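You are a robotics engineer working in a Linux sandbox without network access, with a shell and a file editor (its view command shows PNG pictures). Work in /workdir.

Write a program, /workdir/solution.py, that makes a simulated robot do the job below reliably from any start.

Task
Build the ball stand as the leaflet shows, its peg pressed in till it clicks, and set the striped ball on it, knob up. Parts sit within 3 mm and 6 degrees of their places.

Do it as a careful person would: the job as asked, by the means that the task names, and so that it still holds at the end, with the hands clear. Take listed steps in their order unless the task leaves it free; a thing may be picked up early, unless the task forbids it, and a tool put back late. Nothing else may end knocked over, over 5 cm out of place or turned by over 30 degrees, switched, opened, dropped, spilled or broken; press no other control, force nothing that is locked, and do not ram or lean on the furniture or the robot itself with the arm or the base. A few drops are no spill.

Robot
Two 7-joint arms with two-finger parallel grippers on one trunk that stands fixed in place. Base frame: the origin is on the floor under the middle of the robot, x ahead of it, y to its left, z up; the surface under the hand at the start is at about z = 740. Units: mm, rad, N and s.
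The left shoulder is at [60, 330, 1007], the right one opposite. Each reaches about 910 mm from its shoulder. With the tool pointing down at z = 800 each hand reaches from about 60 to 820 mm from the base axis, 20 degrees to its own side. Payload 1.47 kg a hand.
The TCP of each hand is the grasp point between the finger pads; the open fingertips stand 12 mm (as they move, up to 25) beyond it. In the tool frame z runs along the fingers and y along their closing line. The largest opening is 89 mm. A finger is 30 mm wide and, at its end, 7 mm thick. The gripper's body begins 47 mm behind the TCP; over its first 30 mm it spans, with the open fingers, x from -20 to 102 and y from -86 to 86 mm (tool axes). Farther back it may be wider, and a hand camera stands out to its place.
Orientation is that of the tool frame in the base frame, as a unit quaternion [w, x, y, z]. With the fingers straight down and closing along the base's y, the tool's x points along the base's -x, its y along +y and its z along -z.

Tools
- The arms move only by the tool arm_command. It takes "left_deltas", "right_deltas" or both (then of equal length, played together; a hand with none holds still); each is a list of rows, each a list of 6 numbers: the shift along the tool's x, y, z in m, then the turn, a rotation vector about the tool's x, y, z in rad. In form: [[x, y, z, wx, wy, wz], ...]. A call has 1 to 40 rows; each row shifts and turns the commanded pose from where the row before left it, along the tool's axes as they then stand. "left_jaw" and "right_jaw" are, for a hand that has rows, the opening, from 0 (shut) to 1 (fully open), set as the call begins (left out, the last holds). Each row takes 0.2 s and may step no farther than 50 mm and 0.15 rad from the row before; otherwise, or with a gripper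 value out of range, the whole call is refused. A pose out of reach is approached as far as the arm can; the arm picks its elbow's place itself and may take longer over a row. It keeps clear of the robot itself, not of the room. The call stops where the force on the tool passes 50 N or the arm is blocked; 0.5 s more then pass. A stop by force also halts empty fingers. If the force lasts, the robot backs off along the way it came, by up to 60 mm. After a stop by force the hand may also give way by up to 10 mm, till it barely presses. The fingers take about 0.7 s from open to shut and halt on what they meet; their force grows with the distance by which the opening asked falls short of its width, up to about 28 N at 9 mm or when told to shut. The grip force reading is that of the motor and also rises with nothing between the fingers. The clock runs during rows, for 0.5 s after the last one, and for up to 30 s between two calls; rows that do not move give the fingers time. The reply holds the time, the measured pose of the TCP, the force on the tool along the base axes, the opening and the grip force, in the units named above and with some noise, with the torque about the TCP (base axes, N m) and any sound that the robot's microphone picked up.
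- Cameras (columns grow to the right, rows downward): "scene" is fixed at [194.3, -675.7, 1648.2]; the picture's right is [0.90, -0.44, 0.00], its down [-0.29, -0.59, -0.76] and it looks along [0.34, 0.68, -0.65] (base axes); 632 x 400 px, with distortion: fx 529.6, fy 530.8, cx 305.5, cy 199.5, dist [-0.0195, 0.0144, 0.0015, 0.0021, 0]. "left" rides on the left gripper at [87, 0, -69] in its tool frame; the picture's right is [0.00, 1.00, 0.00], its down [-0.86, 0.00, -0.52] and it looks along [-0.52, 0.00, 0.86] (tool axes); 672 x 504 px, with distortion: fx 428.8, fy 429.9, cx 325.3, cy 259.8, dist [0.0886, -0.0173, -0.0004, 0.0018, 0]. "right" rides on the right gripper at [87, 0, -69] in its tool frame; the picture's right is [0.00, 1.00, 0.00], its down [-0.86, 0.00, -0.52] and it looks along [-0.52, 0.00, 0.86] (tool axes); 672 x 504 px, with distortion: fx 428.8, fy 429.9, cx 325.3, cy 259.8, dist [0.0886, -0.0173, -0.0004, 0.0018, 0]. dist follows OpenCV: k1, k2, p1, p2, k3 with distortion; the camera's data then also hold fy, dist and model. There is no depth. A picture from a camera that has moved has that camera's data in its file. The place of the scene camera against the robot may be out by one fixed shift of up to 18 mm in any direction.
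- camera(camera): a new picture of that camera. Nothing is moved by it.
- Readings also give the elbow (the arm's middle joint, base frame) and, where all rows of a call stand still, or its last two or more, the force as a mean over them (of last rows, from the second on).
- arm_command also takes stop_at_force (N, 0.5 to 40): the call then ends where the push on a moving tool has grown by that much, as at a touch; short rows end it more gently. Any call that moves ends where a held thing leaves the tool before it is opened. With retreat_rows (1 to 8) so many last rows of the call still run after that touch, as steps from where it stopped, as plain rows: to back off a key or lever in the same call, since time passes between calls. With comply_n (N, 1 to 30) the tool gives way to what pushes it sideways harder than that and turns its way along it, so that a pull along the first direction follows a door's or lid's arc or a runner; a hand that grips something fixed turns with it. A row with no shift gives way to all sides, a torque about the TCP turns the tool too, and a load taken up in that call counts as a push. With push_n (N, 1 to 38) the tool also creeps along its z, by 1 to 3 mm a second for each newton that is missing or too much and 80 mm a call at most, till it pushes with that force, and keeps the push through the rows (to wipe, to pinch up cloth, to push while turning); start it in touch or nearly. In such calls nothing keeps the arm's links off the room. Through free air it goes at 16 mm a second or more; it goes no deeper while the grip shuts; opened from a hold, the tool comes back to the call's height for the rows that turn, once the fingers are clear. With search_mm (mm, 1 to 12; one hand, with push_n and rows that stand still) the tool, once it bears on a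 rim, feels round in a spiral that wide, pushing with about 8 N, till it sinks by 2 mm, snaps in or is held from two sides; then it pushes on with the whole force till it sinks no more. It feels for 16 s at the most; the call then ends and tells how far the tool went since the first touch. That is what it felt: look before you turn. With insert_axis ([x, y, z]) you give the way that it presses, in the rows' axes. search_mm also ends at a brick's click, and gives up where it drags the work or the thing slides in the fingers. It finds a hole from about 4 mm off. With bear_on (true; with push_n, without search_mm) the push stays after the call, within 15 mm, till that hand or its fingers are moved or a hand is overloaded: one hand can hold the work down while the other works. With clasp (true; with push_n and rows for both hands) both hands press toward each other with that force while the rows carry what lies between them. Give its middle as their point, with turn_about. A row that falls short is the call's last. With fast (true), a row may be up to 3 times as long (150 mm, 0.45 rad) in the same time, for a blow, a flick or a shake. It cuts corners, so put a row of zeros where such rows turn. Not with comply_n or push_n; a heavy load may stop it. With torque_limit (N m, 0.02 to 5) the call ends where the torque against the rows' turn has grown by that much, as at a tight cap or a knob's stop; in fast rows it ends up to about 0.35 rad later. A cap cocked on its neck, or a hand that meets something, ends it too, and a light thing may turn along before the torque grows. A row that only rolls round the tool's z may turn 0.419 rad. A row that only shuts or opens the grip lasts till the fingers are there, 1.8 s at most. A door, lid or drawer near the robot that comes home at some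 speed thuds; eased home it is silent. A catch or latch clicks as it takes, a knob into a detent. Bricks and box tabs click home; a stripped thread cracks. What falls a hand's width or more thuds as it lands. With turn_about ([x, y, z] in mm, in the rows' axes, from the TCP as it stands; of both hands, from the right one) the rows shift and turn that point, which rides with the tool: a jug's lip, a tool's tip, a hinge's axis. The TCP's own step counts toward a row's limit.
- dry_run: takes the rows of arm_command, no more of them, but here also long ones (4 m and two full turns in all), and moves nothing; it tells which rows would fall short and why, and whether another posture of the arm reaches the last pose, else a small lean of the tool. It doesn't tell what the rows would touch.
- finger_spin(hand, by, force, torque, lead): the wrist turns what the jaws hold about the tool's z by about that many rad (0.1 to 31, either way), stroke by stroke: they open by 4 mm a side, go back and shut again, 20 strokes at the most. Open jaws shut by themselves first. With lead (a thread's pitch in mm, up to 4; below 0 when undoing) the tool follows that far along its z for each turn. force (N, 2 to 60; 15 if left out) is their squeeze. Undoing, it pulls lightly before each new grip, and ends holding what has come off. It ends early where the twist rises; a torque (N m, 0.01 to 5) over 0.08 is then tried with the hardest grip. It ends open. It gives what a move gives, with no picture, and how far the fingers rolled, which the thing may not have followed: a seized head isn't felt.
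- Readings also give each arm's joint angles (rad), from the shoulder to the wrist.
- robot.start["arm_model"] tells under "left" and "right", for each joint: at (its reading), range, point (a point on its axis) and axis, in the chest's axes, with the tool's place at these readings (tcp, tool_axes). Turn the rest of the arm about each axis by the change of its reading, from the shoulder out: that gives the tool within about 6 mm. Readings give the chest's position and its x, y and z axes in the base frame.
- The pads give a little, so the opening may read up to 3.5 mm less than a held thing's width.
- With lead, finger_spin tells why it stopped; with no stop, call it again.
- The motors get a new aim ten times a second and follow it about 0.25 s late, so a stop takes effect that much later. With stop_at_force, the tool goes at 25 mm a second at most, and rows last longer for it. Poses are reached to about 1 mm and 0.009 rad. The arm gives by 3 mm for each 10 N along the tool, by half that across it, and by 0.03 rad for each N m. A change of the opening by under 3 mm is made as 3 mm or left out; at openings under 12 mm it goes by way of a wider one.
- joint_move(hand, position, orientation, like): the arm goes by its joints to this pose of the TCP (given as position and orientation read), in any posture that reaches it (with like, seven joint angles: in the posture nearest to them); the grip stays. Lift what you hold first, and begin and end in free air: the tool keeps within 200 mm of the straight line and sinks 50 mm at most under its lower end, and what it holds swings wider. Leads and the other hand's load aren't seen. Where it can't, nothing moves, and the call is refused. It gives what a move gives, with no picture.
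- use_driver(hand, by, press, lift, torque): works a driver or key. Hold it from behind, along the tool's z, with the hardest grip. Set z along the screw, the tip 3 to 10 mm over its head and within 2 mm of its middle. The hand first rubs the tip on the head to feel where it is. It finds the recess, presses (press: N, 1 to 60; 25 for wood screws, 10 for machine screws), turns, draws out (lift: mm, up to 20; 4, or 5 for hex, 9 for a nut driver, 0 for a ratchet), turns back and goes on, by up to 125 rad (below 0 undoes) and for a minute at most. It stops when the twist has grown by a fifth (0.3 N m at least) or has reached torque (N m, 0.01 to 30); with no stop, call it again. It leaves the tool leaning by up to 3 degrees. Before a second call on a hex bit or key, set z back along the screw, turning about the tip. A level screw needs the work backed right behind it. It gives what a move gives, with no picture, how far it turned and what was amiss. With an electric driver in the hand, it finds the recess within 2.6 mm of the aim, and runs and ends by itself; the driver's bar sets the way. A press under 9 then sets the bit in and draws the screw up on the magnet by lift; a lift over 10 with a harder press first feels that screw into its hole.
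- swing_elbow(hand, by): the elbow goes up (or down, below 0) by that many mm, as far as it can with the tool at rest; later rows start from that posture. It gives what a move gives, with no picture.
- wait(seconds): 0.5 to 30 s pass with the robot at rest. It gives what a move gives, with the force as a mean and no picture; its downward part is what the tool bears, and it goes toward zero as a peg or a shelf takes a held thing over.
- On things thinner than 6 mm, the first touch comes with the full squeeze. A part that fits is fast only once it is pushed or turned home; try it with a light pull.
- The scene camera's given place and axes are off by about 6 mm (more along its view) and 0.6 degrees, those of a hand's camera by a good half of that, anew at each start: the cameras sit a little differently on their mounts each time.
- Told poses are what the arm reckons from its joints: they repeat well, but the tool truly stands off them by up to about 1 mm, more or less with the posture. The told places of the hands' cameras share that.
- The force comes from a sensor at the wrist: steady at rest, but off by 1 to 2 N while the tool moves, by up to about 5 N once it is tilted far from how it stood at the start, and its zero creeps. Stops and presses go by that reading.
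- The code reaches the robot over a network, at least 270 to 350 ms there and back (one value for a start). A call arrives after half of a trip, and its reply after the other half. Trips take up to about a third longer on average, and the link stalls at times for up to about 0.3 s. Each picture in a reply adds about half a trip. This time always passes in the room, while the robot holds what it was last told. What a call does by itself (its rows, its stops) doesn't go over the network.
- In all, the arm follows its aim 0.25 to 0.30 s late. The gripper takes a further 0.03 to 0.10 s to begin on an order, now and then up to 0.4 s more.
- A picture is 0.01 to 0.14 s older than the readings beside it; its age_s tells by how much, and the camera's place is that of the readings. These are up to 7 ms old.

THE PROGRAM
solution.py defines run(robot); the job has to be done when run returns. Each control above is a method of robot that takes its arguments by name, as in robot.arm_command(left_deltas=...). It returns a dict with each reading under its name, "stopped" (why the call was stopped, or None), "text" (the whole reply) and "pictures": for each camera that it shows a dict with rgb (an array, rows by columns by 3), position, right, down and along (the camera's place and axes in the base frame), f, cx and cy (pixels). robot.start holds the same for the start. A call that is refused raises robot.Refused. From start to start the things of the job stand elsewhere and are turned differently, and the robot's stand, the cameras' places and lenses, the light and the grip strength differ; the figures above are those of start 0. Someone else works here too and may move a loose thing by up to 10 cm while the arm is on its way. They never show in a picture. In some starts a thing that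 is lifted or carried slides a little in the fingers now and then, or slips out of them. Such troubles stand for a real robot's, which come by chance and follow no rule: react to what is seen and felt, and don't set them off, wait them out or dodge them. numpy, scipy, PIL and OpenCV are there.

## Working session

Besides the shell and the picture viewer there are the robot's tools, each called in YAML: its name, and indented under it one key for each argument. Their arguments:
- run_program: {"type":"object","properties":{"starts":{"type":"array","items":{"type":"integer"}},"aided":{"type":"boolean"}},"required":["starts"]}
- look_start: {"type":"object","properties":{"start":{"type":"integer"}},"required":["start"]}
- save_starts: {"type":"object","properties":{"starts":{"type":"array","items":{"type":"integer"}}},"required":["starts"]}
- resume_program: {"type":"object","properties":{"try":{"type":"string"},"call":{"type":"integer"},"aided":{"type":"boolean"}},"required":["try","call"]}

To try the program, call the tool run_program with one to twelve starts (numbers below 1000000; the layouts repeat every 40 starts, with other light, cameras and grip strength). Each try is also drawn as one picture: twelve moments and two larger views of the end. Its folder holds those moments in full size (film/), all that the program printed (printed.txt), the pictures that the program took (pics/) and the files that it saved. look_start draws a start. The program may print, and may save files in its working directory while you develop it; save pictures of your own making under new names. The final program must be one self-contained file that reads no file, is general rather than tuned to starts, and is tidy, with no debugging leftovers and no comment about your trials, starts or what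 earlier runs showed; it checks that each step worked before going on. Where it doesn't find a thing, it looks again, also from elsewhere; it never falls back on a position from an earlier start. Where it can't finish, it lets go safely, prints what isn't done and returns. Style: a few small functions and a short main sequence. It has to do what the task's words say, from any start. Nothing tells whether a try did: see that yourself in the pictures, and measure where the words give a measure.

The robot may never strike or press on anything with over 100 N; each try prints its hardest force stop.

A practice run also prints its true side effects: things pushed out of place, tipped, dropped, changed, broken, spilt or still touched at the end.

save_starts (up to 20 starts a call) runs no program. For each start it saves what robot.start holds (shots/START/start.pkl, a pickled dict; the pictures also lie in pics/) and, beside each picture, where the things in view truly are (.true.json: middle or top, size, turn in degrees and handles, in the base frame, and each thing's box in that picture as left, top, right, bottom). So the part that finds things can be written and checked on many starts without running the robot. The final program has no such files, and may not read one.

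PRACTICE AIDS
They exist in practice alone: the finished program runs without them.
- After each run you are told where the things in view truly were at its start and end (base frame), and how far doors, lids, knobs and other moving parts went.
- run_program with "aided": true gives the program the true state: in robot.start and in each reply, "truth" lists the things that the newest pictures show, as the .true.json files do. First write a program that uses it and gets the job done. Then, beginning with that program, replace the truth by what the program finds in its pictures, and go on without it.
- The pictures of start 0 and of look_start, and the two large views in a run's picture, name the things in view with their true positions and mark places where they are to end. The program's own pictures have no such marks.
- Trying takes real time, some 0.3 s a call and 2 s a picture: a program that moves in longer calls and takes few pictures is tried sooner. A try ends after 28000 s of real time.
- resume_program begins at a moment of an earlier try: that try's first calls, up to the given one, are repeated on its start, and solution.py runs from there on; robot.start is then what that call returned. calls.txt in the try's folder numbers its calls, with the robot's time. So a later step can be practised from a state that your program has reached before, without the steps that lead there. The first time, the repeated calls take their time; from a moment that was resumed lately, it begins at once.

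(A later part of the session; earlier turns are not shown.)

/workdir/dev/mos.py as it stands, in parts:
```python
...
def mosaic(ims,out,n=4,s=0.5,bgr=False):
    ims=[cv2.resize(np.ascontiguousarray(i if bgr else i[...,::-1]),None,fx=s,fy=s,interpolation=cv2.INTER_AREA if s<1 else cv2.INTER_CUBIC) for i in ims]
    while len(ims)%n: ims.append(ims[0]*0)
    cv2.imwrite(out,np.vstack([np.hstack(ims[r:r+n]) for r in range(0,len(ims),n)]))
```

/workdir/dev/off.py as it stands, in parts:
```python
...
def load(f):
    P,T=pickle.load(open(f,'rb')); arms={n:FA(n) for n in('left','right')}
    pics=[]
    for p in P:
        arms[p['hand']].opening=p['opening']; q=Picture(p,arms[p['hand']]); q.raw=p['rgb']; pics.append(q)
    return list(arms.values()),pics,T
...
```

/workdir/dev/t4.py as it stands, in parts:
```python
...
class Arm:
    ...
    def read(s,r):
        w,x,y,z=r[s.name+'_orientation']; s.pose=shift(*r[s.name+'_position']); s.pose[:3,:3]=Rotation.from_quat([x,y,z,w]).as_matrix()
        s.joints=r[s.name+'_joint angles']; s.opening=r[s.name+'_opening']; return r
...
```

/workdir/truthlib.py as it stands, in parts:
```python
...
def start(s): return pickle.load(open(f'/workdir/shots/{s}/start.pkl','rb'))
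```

```bash
cd /workdir; cat dev/p2_vision.py; cat dev/off.py; cat dev/t4.py; cat truthlib.py dev/mos.py
```

```text
# ---------------------------------------------------------------- pictures

class Picture:
    """A hand camera's picture, with its colours referred to the grey of the table."""

    def __init__(self, data, arm):
        self.arm, self.opening = arm, arm.opening
        self.told = shift(*data["position"])
        self.told[:3, :3] = Rotation.from_matrix(np.c_[data["right"], data["down"], data["along"]]).as_matrix()
        self.tool = self.told @ inverse(CAMERA)
        self.focal, self.centre = np.array([data["f"], data.get("fy", data["f"])]), np.array([data["cx"], data["cy"]])
        self.lens = data.get("dist", np.zeros(5))
        self.sway = np.eye(4)
        rgb = cv2.GaussianBlur(np.asarray(data["rgb"], np.float32), (0, 0), 0.6)
        self.size = np.array(rgb.shape[1::-1])
        self.rgb = rgb / table_grey(rgb)
        red, green, blue = np.moveaxis(np.log(cv2.GaussianBlur(self.rgb, (0, 0), 0.8) + 0.1), -1, 0)
        self.maps = {"wood": ramp(red - blue, 0.12, 0.26) * ramp(red - green, 0.95, 0.75),
                     "red": ramp(red - green, 0.65, 0.9), "blue": ramp(blue - red, 0.35, 0.6)}
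        self.maps["stripes"] = self.maps["red"] + self.maps["blue"]
        self.maps["paper"] = np.maximum(ramp(green, 0.4, 0.55), np.maximum(self.maps["wood"], self.maps["stripes"]))

    @property
    def pose(self):
        return self.told @ self.arm.mount @ self.sway

    def project(self, points):
        """Pixels of the points, and which of them lie in the picture."""
        local = (points - self.pose[:3, 3]) @ self.pose[:3, :3]
        x, y = np.moveaxis(np.clip(local[..., :2] / np.maximum(local[..., 2:], 1), -1.5, 1.5), -1, 0)
        k1, k2, p1, p2, k3 = self.lens
        r = x * x + y * y
        gain = 1 + r * (k1 + r * (k2 + r * k3))
        pixels = self.centre + self.focal * np.stack([x * gain + 2 * p1 * x * y + p2 * (r + 2 * x * x),
                                                      y * gain + p1 * (r + 2 * y * y) + 2 * p2 * x * y], -1)
        return pixels, (local[..., 2] > 20) & (r < 1.5) & ((pixels > 3) & (pixels < self.size - 4)).all(axis=-1)

    def covered(self, solids, margin):
        """The pixels that the fingers or the given solids cover, widened by a margin."""
        mask = np.zeros(self.size[::-1], np.uint8)
        corners = [(np.array(list(itertools.product(*np.reshape(box, (3, 2))))), self.tool)
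                   for box in finger_boxes(self.opening)]
        for shape, pose in solids:
            corners += [(np.array(list(itertools.product(*box))), pose) for box in shape.boxes]
            corners += [(shape.sphere * directions(300), pose)] if shape.sphere else []
            for r0, r1, z0, z1 in shape.rings:
                rims = np.stack([circle(z * Z, 1, 0.3)[0] * [r, r, 1] for r in (r0, r1) for z in (z0, z1)], 1)
                corners += [(np.r_[a, b], pose) for a, b in zip(rims, np.roll(rims, 1, axis=0))]
        for points, pose in corners:
            pixels, seen = self.project(apply(pose, points))
            if seen.any():
                cv2.fillConvexPoly(mask, cv2.convexHull(np.round(pixels).astype(np.int32)), 1)
        return cv2.dilate(mask, cv2.getStructuringElement(cv2.MORPH_ELLIPSE, (2 * margin + 1,) * 2))

    def hidden(self, points, thing, others):
        """Which points of the thing are out of sight."""
        toward = unit(self.pose[:3, 3] - points)[:, None]
        ray = points[:, None] + np.r_[0.7, 1.5, 2.5, 4, 6:60:3, 60:260:6][:, None] * toward
        ahead = (ray - self.pose[:3, 3]) @ self.pose[:3, 2] > 15
        own = nearness(ray[:, :26], [(thing.shape, thing.pose)], 1) < -0.1
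        fingers = nearness(ray, [(Shape(finger_boxes(self.opening)), self.tool)], 4) < 2.5
        return own.any(axis=1) | (ahead & (fingers | (nearness(ray, others, 2) < 0.7))).any(axis=1)


def table_grey(rgb):
    """The median colour of the pixels that look most like the table."""
    pixels = rgb[:330:4, ::4].reshape(-1, 3) + 1
    tint = np.log(pixels[:, 0] / pixels[:, 2])
    return np.median(pixels[np.abs(tint - np.percentile(tint, 25)) < 0.1], axis=0)


def ramp(values, zero, one):
    return np.clip((values - zero) / (one - zero), 0, 1)


def sample(image, pixels):
    flat = pixels.reshape(-1, 2).astype(np.float32)
    padded = np.pad(flat, ((0, 512 - len(flat) % 512), (0, 0))).reshape(-1, 512, 2)
    values = cv2.remap(image, padded, None, cv2.INTER_LINEAR, borderMode=cv2.BORDER_REPLICATE)
    return values.reshape(-1, *image.shape[2:])[:len(flat)].reshape(*pixels.shape[:-1], *image.shape[2:])


# ---------------------------------------------------------------- fitting models to edges

def visible_edges(picture, thing, others):
    """Points on the thing's edges that the picture shows, and their tangents, in the thing's frame."""
    points, tangents = thing.shape.outline(apply(inverse(thing.pose), picture.pose[:3, 3]))
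    keep = picture.project(apply(thing.pose, points))[1]
    if keep.any():
        keep[keep] = ~picture.hidden(apply(thing.pose, points[keep]), thing, others)
    return points[keep], tangents[keep]


def match_edges(picture, pose, edges, reach):
    """Looks across each edge, reach pixels to either side, for the picture's edge.

    Returns the points, the change of their pixels across the edge for each mm, the offsets found and their weights.
    """
    points = apply(pose, edges[0])
    pixels = picture.project(points)[0]
    jacobian = np.stack([picture.project(points + 0.1 * axis)[0] - pixels for axis in (X, Y, Z)], -1) / 0.1
    along = unit(np.einsum("nij,nj->ni", jacobian, edges[1] @ pose[:3, :3].T))
    across = np.c_[-along[:, 1], along[:, 0]]
    offsets = np.arange(-reach - 1.5, reach + 1.6, 0.5)
    line = pixels[:, None] + offsets[:, None] * across[:, None]
    profile = sum(sample(picture.rgb, line + t * along[:, None]) for t in (-1, 0, 1)) / 3
    change = (profile[:, 3:] - profile[:, :-3]) / 1.5
    offsets = offsets[:-3] + 0.75
    slope = np.sqrt(change.mean(axis=2) ** 2 + 3 * (change[..., 0] - change[..., 2]) ** 2)
    left, mid, right = slope[:, :-2], slope[:, 1:-1], slope[:, 2:]
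    merit = np.sqrt(mid) * ((mid >= left) & (mid > right)) * np.exp(-(offsets[1:-1] / reach) ** 2)
    best = np.arange(len(points)), merit.argmax(axis=1)
    bend = np.maximum(2 * mid[best] - left[best] - right[best], 1e-6)
    offset = offsets[1:-1][best[1]] + 0.25 * np.clip((right[best] - left[best]) / bend, -1, 1)
    weight = ramp(mid[best], 0.025, 0.15) * (merit[best] > 0)
    return points, np.einsum("ni,nij->nj", across, jacobian), offset, weight


def sensitivity(frame, points, gradients):
    """The change of the pixels for a small twist of the points in the given frame."""
    local, gradients = apply(inverse(frame), points), gradients @ frame[:3, :3]
    return np.c_[gradients, np.cross(local, gradients)]


def trust(offset, weight, reach):
    return weight / (1 + (offset / (0.3 * reach)) ** 2)


ON_TABLE = np.array([30, 30, 0.01, 1e-4, 1e-4, 0.5])
FREE = np.array([30, 30, 30, 0.5, 0.5, 0.5])


def fit(thing, pictures, others, leeway=ON_TABLE, frame=None, reaches=(8, 4, 2)):
    """Moves the thing onto its edges. Leeway is how far it may be off, along and about the frame's axes."""
    frame = shift(*thing.middle) if frame is None else frame
    local, total = inverse(frame) @ thing.pose, np.zeros(6)
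    for reach in reaches:
        edges = [(p, e) for p in pictures for e in [visible_edges(p, thing, others)] if len(e[0]) > 5]
        for _ in range(3):
            normal, pull = np.diag(1 / leeway ** 2.0), -total / leeway ** 2.0
            for picture, seen in edges:
                points, gradients, offset, weight = match_edges(picture, thing.pose, seen, reach)
                rows = sensitivity(frame, points, gradients)
                weighted = rows.T * trust(offset, weight, reach)
                normal, pull = normal + weighted @ rows, pull + weighted @ offset
            total = total + np.linalg.solve(normal, pull)
            thing.pose = frame @ twist(total) @ local
    return support(thing, pictures, others)


def support(thing, pictures, others, tolerance=1.2):
    """The share of the thing's visible edges that the pictures confirm, and their number."""
    hits = count = 0
    for picture in pictures:
        edges = visible_edges(picture, thing, others)
        if len(edges[0]):
            offset, weight = match_edges(picture, thing.pose, edges, 2 * tolerance)[2:]
            hits, count = hits + np.sum(np.sqrt(weight) * np.exp(-(offset / tolerance) ** 4)), count + len(offset)
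    return hits / (count + 5), count


def solids(things, *but):
    return [(thing.shape, thing.pose) for thing in things if thing not in but]


def calibrate(arms, things, pictures, scene):
    """Finds how the cameras truly sit on the hands, from things on the table seen from many sides."""
    leeway = np.concatenate([[3, 3, 3, 0.008, 0.008, 0.008]] * len(arms) + [ON_TABLE] * len(things)
                            + [[0.4, 0.4, 0.4, 7e-4, 7e-4, 7e-4]] * len(pictures))
    total = np.zeros(len(leeway))
    starts = [(shift(*thing.middle), thing.pose) for thing in things]
    for reach in (10, 6, 3, 2):
        edges = [(i, j, visible_edges(picture, thing, solids(scene, thing)))
                 for i, picture in enumerate(pictures) for j, thing in enumerate(things)]
        for _ in range(3):
            normal, pull = np.diag(1 / leeway ** 2), -total / leeway ** 2
            for i, j, seen in (e for e in edges if len(e[2][0]) > 10):
                picture = pictures[i]
                points, gradients, offset, weight = match_edges(picture, things[j].pose, seen, reach)
                by_camera = -sensitivity(picture.pose, points, gradients)
                rows = np.c_[by_camera, sensitivity(starts[j][0], points, gradients), by_camera]
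                blocks = arms.index(picture.arm), len(arms) + j, len(arms) + len(things) + i
                index = np.concatenate([6 * block + np.arange(6) for block in blocks])
                weighted = rows.T * trust(offset, weight, reach)
                normal[np.ix_(index, index)] += weighted @ rows
                pull[index] += weighted @ offset
            total += np.linalg.solve(normal, pull)
            steps = [twist(step) for step in total.reshape(-1, 6)]
            for arm in arms:
                arm.mount = steps.pop(0)
            for thing, (frame, pose) in zip(things, starts):
                thing.pose = frame @ steps.pop(0) @ inverse(frame) @ pose
            for picture in pictures:
                picture.sway = steps.pop(0)

import pickle,glob,time,sys,os
import numpy as np
np.set_printoptions(suppress=True,precision=2,linewidth=150)
for f in ['p0_head','p1_shapes','p2_vision','p3_detect']:
    if os.path.exists(f'/workdir/dev/{f}.py'): exec(compile(open(f'/workdir/dev/{f}.py').read(),f,'exec'))
sys.path.insert(0,'/workdir');sys.path.insert(0,'/workdir/dev')
from mos import mosaic
import truthlib
class FA:
    def __init__(s,n): s.name=n;s.mount=np.eye(4);s.opening=88.8
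def load(f):
    P,T=pickle.load(open(f,'rb')); arms={n:FA(n) for n in('left','right')}
    pics=[]
    for p in P:
        arms[p['hand']].opening=p['opening']; q=Picture(p,arms[p['hand']]); q.raw=p['rgb']; pics.append(q)
    return list(arms.values()),pics,T
KIND={'lower rail':'lower rail','cross rail':'cross rail','slotted post':'post','top ring':'top ring','peg block':'block','cork ring':'cork ring','locking peg':'peg','striped ball':'ball','leaflet':'leaflet'}
def from_truth(T):
    out=[]
    for t in T:
        k=KIND.get(t['name'])
        if k is None or k=='leaflet' or (k=='ball' and t['tilt']>2): continue
        th=Thing(k,on_table(*t['centre'][:2],t['yaw'])@RESTS[k][0])
        if k=='ball': th.pose[2,3]=t['centre'][2]-13
        out.append(th)
    return out
def draw(pic,things,s=1,crop=None):
    im=cv2.resize(np.clip(255*(pic.raw/np.percentile(pic.raw,99.7))**0.8,0,255).astype('uint8'),None,fx=s,fy=s,interpolation=cv2.INTER_CUBIC)
    for t in things:
        e=visible_edges(pic,t,solids(things,t))
        if len(e[0]):
            for u,v in pic.project(apply(t.pose,e[0]))[0]: cv2.circle(im,(int((u+.5)*s),int((v+.5)*s)),0 if s<2 else 1,(0,255,255) if t.kind!='cross rail' else (255,0,255),-1)
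    return im
import pickle
CAMERA=np.array([87.,0,-69]); LOOK=np.array([-0.517,0,0.856])
class Arm:
    def __init__(s,robot,name):
        s.robot,s.name=robot,name; s.side=1 if name=='left' else -1; s.shoulder=np.array([60,330*s.side,1007.]); s.read(robot.start)
    def read(s,r):
        w,x,y,z=r[s.name+'_orientation']; s.pose=shift(*r[s.name+'_position']); s.pose[:3,:3]=Rotation.from_quat([x,y,z,w]).as_matrix()
        s.joints=r[s.name+'_joint angles']; s.opening=r[s.name+'_opening']; return r
    def path(s,goal):
        a=s.pose; ya,la=yaw_and_lean(a); yb,lb=yaw_and_lean(goal)
        mid=heading(a[:3,3]-s.shoulder)+180+s.side*np.degrees(s.joints[6]); ya=mid+wrap(ya-mid)
        mid=heading(goal[:3,3]-s.shoulder)+180; yb=mid+wrap(yb-mid)
        n=int(max(np.linalg.norm(goal[:3,3]-a[:3,3])/40,(np.radians(abs(yb-ya))+np.linalg.norm(lb-la))/0.14))+1
        return [tool_pose(a[:3,3]+t*(goal[:3,3]-a[:3,3]),ya+t*(yb-ya),la+t*(lb-la)) for t in np.linspace(0,1,n+1)]
    def go(s,goal):
        P=s.path(goal); rows=[(untwist(inverse(a)@b)*[1e-3,1e-3,1e-3,1,1,1]).tolist() for a,b in zip(P,P[1:])]+[[0.]*6]
        for i in range(0,len(rows),40): r=s.read(s.robot.arm_command(**{s.name+'_deltas':rows[i:i+40]}))
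        print(s.name,np.round(apart(s.pose,goal),1),s.joints,r['stopped'],r['time_s'])
    def look(s):
        p=s.robot.camera(camera=s.name)['pictures'][s.name]; p.update(hand=s.name,opening=s.opening,tool=s.pose); return p
def viewpoint(eye,yaw,pitch):
    T=turn(Z,yaw)@turn(Y,pitch)@turn(Y,180)
    return shift(*(np.array(eye)-T[:3,:3]@CAMERA))@T

def park(a):
    T=tool_pose([430,480*a.side,1030],180)
    a.go(T)
    x,y,z,w=Rotation.from_matrix(T[:3,:3]).as_quat()
    r=a.read(a.robot.joint_move(hand=a.name,position=T[:3,3].tolist(),orientation=[w,x,y,z],like=[-0.38,-0.25,0,2.2,0,1.2,-0.38]))
    print('reset',a.joints,r['time_s'])
def run(robot):
    arms=[Arm(robot,n) for n in ('left','right')]
    pics=[]
    for a in arms:
        p=dict(robot.start['pictures'][a.name]); p.update(hand=a.name,opening=a.opening,tool=a.pose); pics.append(p)
    for a in arms: park(a)
    for a in arms:
        k=a.side
        for (x,y,z),yaw,pitch in [((480,340,1140),180,31),((720,340,1140),180,31),((720,70,1140),180,31),((480,70,1140),180,31),((400,170,1080),20,0),((590,30,1020),90,0),((620,400,1020),270,0)]:
            a.go(viewpoint((x,y*k,z),yaw*k,pitch)); pics.append(a.look())
        park(a)
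    pickle.dump((pics,robot.start.get('truth')),open('pics.pkl','wb'))
import json,pickle
def things(s):
    t={}
    for c in ['scene','left','right']:
        for x in json.load(open(f'/workdir/shots/{s}/pics/000_{c}.true.json'))['things']:
            t[(x['name'],tuple(x['centre']))]=x
    return list(t.values())
def start(s): return pickle.load(open(f'/workdir/shots/{s}/start.pkl','rb'))
import cv2,numpy as np
def mosaic(ims,out,n=4,s=0.5,bgr=False):
    ims=[cv2.resize(np.ascontiguousarray(i if bgr else i[...,::-1]),None,fx=s,fy=s,interpolation=cv2.INTER_AREA if s<1 else cv2.INTER_CUBIC) for i in ims]
    while len(ims)%n: ims.append(ims[0]*0)
    cv2.imwrite(out,np.vstack([np.hstack(ims[r:r+n]) for r in range(0,len(ims),n)]))
```

View /workdir/start0/pics/000_scene.png

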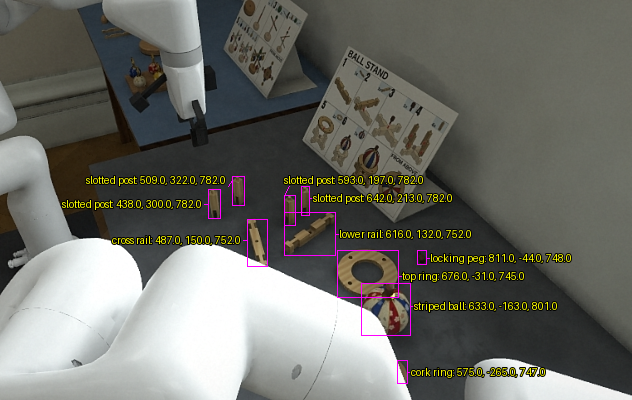

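```bash
cd /workdir; cat > dev/o5.py <<'E'
exec(open('/workdir/dev/off.py').read())
arms,pics,T=load('/workdir/runs/008_start34/pics.pkl')
mosaic([p.raw for p in pics],'/workdir/v/m.png',4,0.55)
for t in T: print(t)
E
python dev/o5.py; python -c "
import json;print(json.dumps(json.load(open('/workdir/shots/3/pics/000_scene.true.json')))[:600])"
```

```text
{'name': 'lower rail', 'centre': [633.0, -176.0, 752.0], 'size': [152.0, 20.0, 24.0], 'yaw': -90.0, 'tilt': 0, 'foot_top_z': [740.0, 764.0]}
{'name': 'cross rail', 'centre': [738.0, -42.0, 752.0], 'size': [152.0, 20.0, 24.0], 'yaw': -24.0, 'tilt': 0, 'foot_top_z': [740.0, 764.0]}
{'name': 'slotted post', 'centre': [645.0, 49.0, 782.0], 'size': [18.0, 18.0, 84.0], 'yaw': -27.0, 'tilt': 0, 'foot_top_z': [740.0, 824.0]}
{'name': 'slotted post', 'centre': [631.0, 124.0, 782.0], 'size': [18.0, 18.0, 84.0], 'yaw': -59.0, 'tilt': 0, 'foot_top_z': [740.0, 824.0]}
{'name': 'slotted post', 'centre': [698.0, 118.0, 782.0], 'size': [18.0, 18.0, 84.0], 'yaw': -122.0, 'tilt': 0, 'foot_top_z': [740.0, 824.0]}
{'name': 'slotted post', 'centre': [712.0, 231.0, 782.0], 'size': [18.0, 18.0, 84.0], 'yaw': 9.0, 'tilt': 0, 'foot_top_z': [740.0, 824.0]}
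{'name': 'top ring', 'centre': [483.0, 29.0, 745.0], 'size': [134.0, 134.0, 10.0], 'yaw': -37.0, 'tilt': 0, 'foot_top_z': [740.0, 750.0]}
{'name': 'striped ball', 'centre': [580.0, -121.0, 785.0], 'size': [96.0, 96.0, 122.0], 'yaw': -153.0, 'tilt': 103, 'foot_top_z': [709.0, 861.0]}
{'name': 'locking peg', 'centre': [480.0, -229.0, 748.0], 'size': [16.0, 16.0, 34.0], 'yaw': 152.0, 'tilt': 91, 'foot_top_z': [740.0, 756.0]}
{'name': 'peg block', 'centre': [575.0, -205.0, 752.0], 'size': [50.0, 50.0, 24.0], 'yaw': -90.0, 'tilt': 0, 'foot_top_z': [740.0, 764.0]}
{'name': 'cork ring', 'centre': [625.0, -365.0, 747.0], 'size': [72.0, 72.0, 14.0], 'yaw': -90.0, 'tilt': 0, 'foot_top_z': [740.0, 754.0]}
{"time_s": 0.0, "things": [{"name": "lower rail", "centre": [439.0, 30.0, 752.0], "size": [152.0, 20.0, 24.0], "yaw": -13.0, "tilt": 0, "foot_top_z": [740.0, 764.0], "box": [281, 220, 316, 282]}, {"name": "cross rail", "centre": [558.0, 333.0, 752.0], "size": [152.0, 20.0, 24.0], "yaw": -17.0, "tilt": 0, "foot_top_z": [740.0, 764.0], "box": [170, 180, 187, 206]}, {"name": "slotted post", "centre": [557.0, 178.0, 782.0], "size": [18.0, 18.0, 84.0], "yaw": 11.0, "tilt": 0, "foot_top_z": [740.0, 824.0], "box": [245, 180, 256, 197]}, {"name": "slotted post", "centre": [459.0, 144.0, 782.0], "size"
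```

View /workdir/v/m.png

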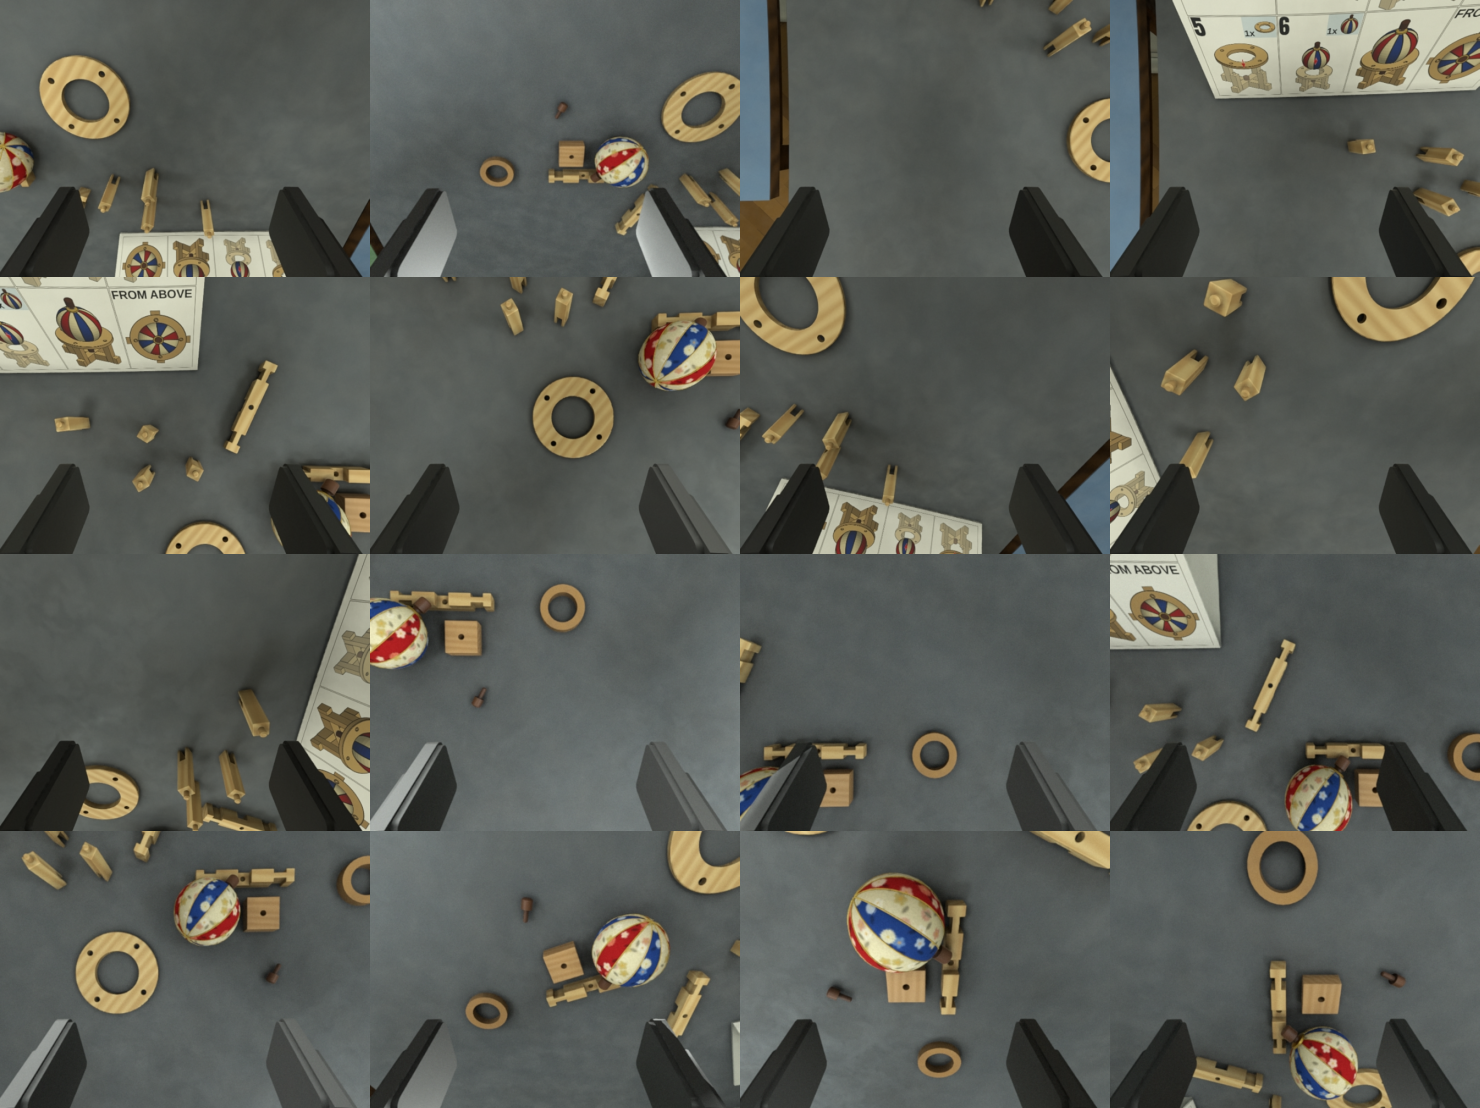

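```bash
cd /workdir; python - <<'E'
import truthlib,pprint
s=truthlib.start(0)
print(s.keys())
pprint.pprint(s['arm_model']['left'],width=170)
p=s['pictures']['left']; print({k:v for k,v in p.items() if k!='rgb'})
print(s['text'])
E
tail -30 runs/005_start3/printed.txt | cut -c1-400; head -c 1500 runs/005_start3/calls.txt
```

```text
dict_keys(['stopped', 'text', 'time_s', 'left_position', 'left_orientation', 'left_wrist_force', 'left_moment', 'left_opening', 'left_grip_force', 'left_joint angles', 'left_elbow', 'right_position', 'right_orientation', 'right_wrist_force', 'right_moment', 'right_opening', 'right_grip_force', 'right_joint angles', 'right_elbow', 'chest position', 'chest axes', 'pictures', 'arm_model'])
{'at': [1.32575, -0.68906, -0.77702, 2.20767, -0.46461, 1.47864, -2.41588],
 'axis': [[0.0, 0.0, -1.0],
          [0.9701, 0.2427, 0.0],
          [0.1543, -0.6168, -0.7719],
          [0.5603, 0.698, -0.4458],
          [-0.746, 0.6592, 0.0946],
          [0.6622, 0.7493, 0.0003],
          [0.0018, -0.0019, 1.0]],
 'point': [[60.0, 330.0, 0.0], [60.0, 330.0, 0.0], [14.8, 510.7, 226.2], [57.5, 491.6, 250.0], [340.9, 287.5, 286.5], [340.9, 287.5, 286.5], [397.7, 237.4, 189.3]],
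 'range': [[-3.05433, 3.05433], [-2.02458, 2.05949], [-3.05433, 3.05433], [-0.05236, 3.15905], [-3.05433, 3.05433], [-1.65806, 3.10669], [-3.05433, 3.05433]],
 'slides': [False, False, False, False, False, False, False],
 'tcp': [397.4, 237.7, 39.5],
 'tool_axes': [[-1.0, -0.0019, 0.0018], [-0.0019, 1.0, 0.0019], [-0.0018, 0.0019, -1.0]]}
{'position': array([ 310.7,  236.6, 1116.3]), 'right': array([-0.0034,  1.    ,  0.0026]), 'down': array([0.8564, 0.0015, 0.5162]), 'along': array([ 0.5162,  0.004 , -0.8564]), 'f': 428.8, 'cx': 325.3, 'cy': 259.8, 'fy': 429.9, 'dist': array([ 0.0886, -0.0173, -0.0004,  0.0018,  0.    ]), 'model': 'radial', 'age_s': 0.019}
time_s: 0.0
left_position: [397.5, 237.8, 1046.8]
left_orientation: [-0.001, -0.001, 1.0, 0.001]
left_wrist_force: [0.0, 0.0, 0.0]
left_moment: [0.0, 0.0, 0.0]
left_opening: 88.8
left_grip_force: 0.0
left_joint angles: [1.326, -0.689, -0.777, 2.208, -0.464, 1.478, -2.416]
left_elbow: [58.0, 492.0, 1257.0]
right_position: [485.5, -621.0, 986.6]
right_orientation: [-0.001, -0.001, 1.0, 0.001]
right_wrist_force: [0.0, 0.0, 0.0]
right_moment: [0.0, 0.0, 0.0]
right_opening: 88.8
right_grip_force: 0.1
right_joint angles: [-0.127, 0.161, -0.508, 1.812, 0.086, 1.192, 2.478]
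right_elbow: [148.1, -367.1, 1288.9]
chest position: [-0.1, 0.1, 1007.1]
chest axes: [[1.0, 0.0, 0.0], [0.0, 1.0, 0.0], [0.0, 0.0, 1.0]]
   wait 66.2 [380.9, 329.6, 764.4] [-0.002, -0.175, 0.985, -0.001] [-0.2, -0.1, -0.1] 36.0 0.0 None
touch 0.3 72.9 [380.1, 329.9, 765.0] [0.002, -0.175, 0.985, -0.001] [-0.1, -0.2, 0.2] 26.7 0.0 stopped in row 9 (left hand): the force on the tool changed by as much as was asked; the commanded pose now lies on the row's line, as far along as the tool got
   wait 74.3 [379.9, 330.0, 765.0] [0.002, -0.175, 0.985, -0.001] [-0.1, -0.4, 0.2] 26.7 0.0 None
touch 0.2 81.5 [379.7, 330.1, 765.0] [-0.002, -0.17, 0.985, 0.003] [-0.3, -0.4, 0.1] 18.0 0.0 stopped in row 9 (left hand): the force on the tool changed by as much as was asked; the commanded pose now lies on the row's line, as far along as the tool got
   wait 82.8 [379.7, 330.0, 765.0] [-0.002, -0.17, 0.985, 0.003] [-0.3, -0.1, -0.1] 18.0 0.0 None
touch 0.1 90.0 [380.2, 330.0, 765.0] [0.002, -0.175, 0.985, -0.002] [-0.2, -0.1, 0.0] 8.1 0.1 stopped in row 9 (left hand): the force on the tool changed by as much as was asked; the commanded pose now lies on the row's line, as far along as the tool got
   wait 91.4 [380.2, 330.1, 765.0] [0.003, -0.175, 0.985, -0.002] [-0.1, -0.3, 0.0] 8.1 0.1 None
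touch 0.0 98.7 [380.1, 330.4, 764.1] [-0.002, -0.175, 0.984, 0.001] [0.0, 0.1, 0.2] 0.0 23.1 stopped in row 10 (left hand): the force on the tool changed by as much as was asked; the commanded pose now lies on the row's line, as far along as the tool got
   wait 100.0 [380.1, 330.2, 764.1] [-0.002, -0.175, 0.984, 0.001] [0.2, -0.4, -0.1] 0.0 23.3 None
time_s: 100.0
left_position: [380.1, 330.2, 764.1]
left_orientation: [-0.002, -0.175, 0.984, 0.001]
left_wrist_force: [0.2, -0.4, -0.1]
left_mean force: [-0.01, -0.2, -0.07]
left_moment: [0.06, 0.02, 0.0]
left_opening: 0.0
left_grip_force: 23.3
left_joint angles: [1.475, -0.377, -1.623, 2.73, -0.806, 0.541, -2.211]
left_elbow: [102.1, 445.0, 1278.1]
right_position: [449.9, -398.9, 1049.9]
right_orientation: [0.0, 0.002, 1.0, 0.002]
right_wrist_force: [0.0, -0.1, 0.2]
right_mean force: [0.03, -0.05, 0.11]
right_moment: [0.0, 0.0, 0.0]
right_opening: 88.8
right_grip_force: 0.0
right_joint angles: [0.974, -0.529, -0.911, 2.073, -0.414, 1.424, -2.941]
right_elbow: [27.0, -453.0, 1276.1]
chest position: [-0.1, -0.1, 1007.0]
chest axes: [[1.0, 0.0, 0.0], [0.0, 1.0, 0.0], [0.0, 0.0, 1.0]]
1 3.1 s arm_command
2 5.0 s arm_command
3 6.3 s wait
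4 7.7 s wait
5 9.0 s wait
6 10.1 s arm_command
7 11.2 s arm_command
8 12.3 s arm_command
9 13.4 s arm_command
10 14.6 s arm_command
11 15.7 s arm_command
12 16.8 s arm_command
13 17.9 s arm_command
14 19.0 s arm_command
15 20.1 s arm_command
16 21.4 s arm_command
17 22.7 s arm_command
18 24.1 s arm_command
19 25.4 s arm_command
20 26.7 s arm_command
21 28.0 s arm_command
22 29.4 s wait
23 29.7 s dry_run
24 31.4 s arm_command
25 33.1 s arm_command
26 38.5 s arm_command
27 39.9 s wait
28 41.0 s arm_command
29 42.7 s arm_command
30 44.4 s arm_command
31 48.5 s arm_command
32 49.9 s wait
33 51.0 s arm_command
34 52.0 s arm_command
35 53.8 s arm_command
36 56.9 s arm_command
37 58.2 s wait
38 59.4 s arm_command
39 60.5 s arm_command
40 62.2 s arm_command
41 64.9 s arm_command
42 66.2 s wait
43 67.3 s arm_command
44 68.5 s arm_command
45 70.2 s arm_command
46 72.9 s arm_command
47 74.3 s wait
48 75.4 s arm_command
49 77.0 s arm_command
50 78.8 s arm_command
51 81.5 s arm_command
52 82.8 s wait
53 83.9 s arm_command
54 85.6 s arm_command
55 87.3 s arm_command
56 90.0 s arm_command
57 91.4 s wait
58 92.5 s arm_command
59 94.2 s arm_command
60 95.9 s arm_command
61 98.7 s arm_command
62 100.0 s wait
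63 101.1 s arm_command
64 103.7 s arm_command
65 107.6 s arm_command
66 109.1 s arm_command
67 110.8 s arm_command
68 111.2 s camera
69 111.7 s camera
70 113.6 s arm_command
71 115.3 s arm_command
72 115.6 s camera
73 116.1 s camera
74 1
```

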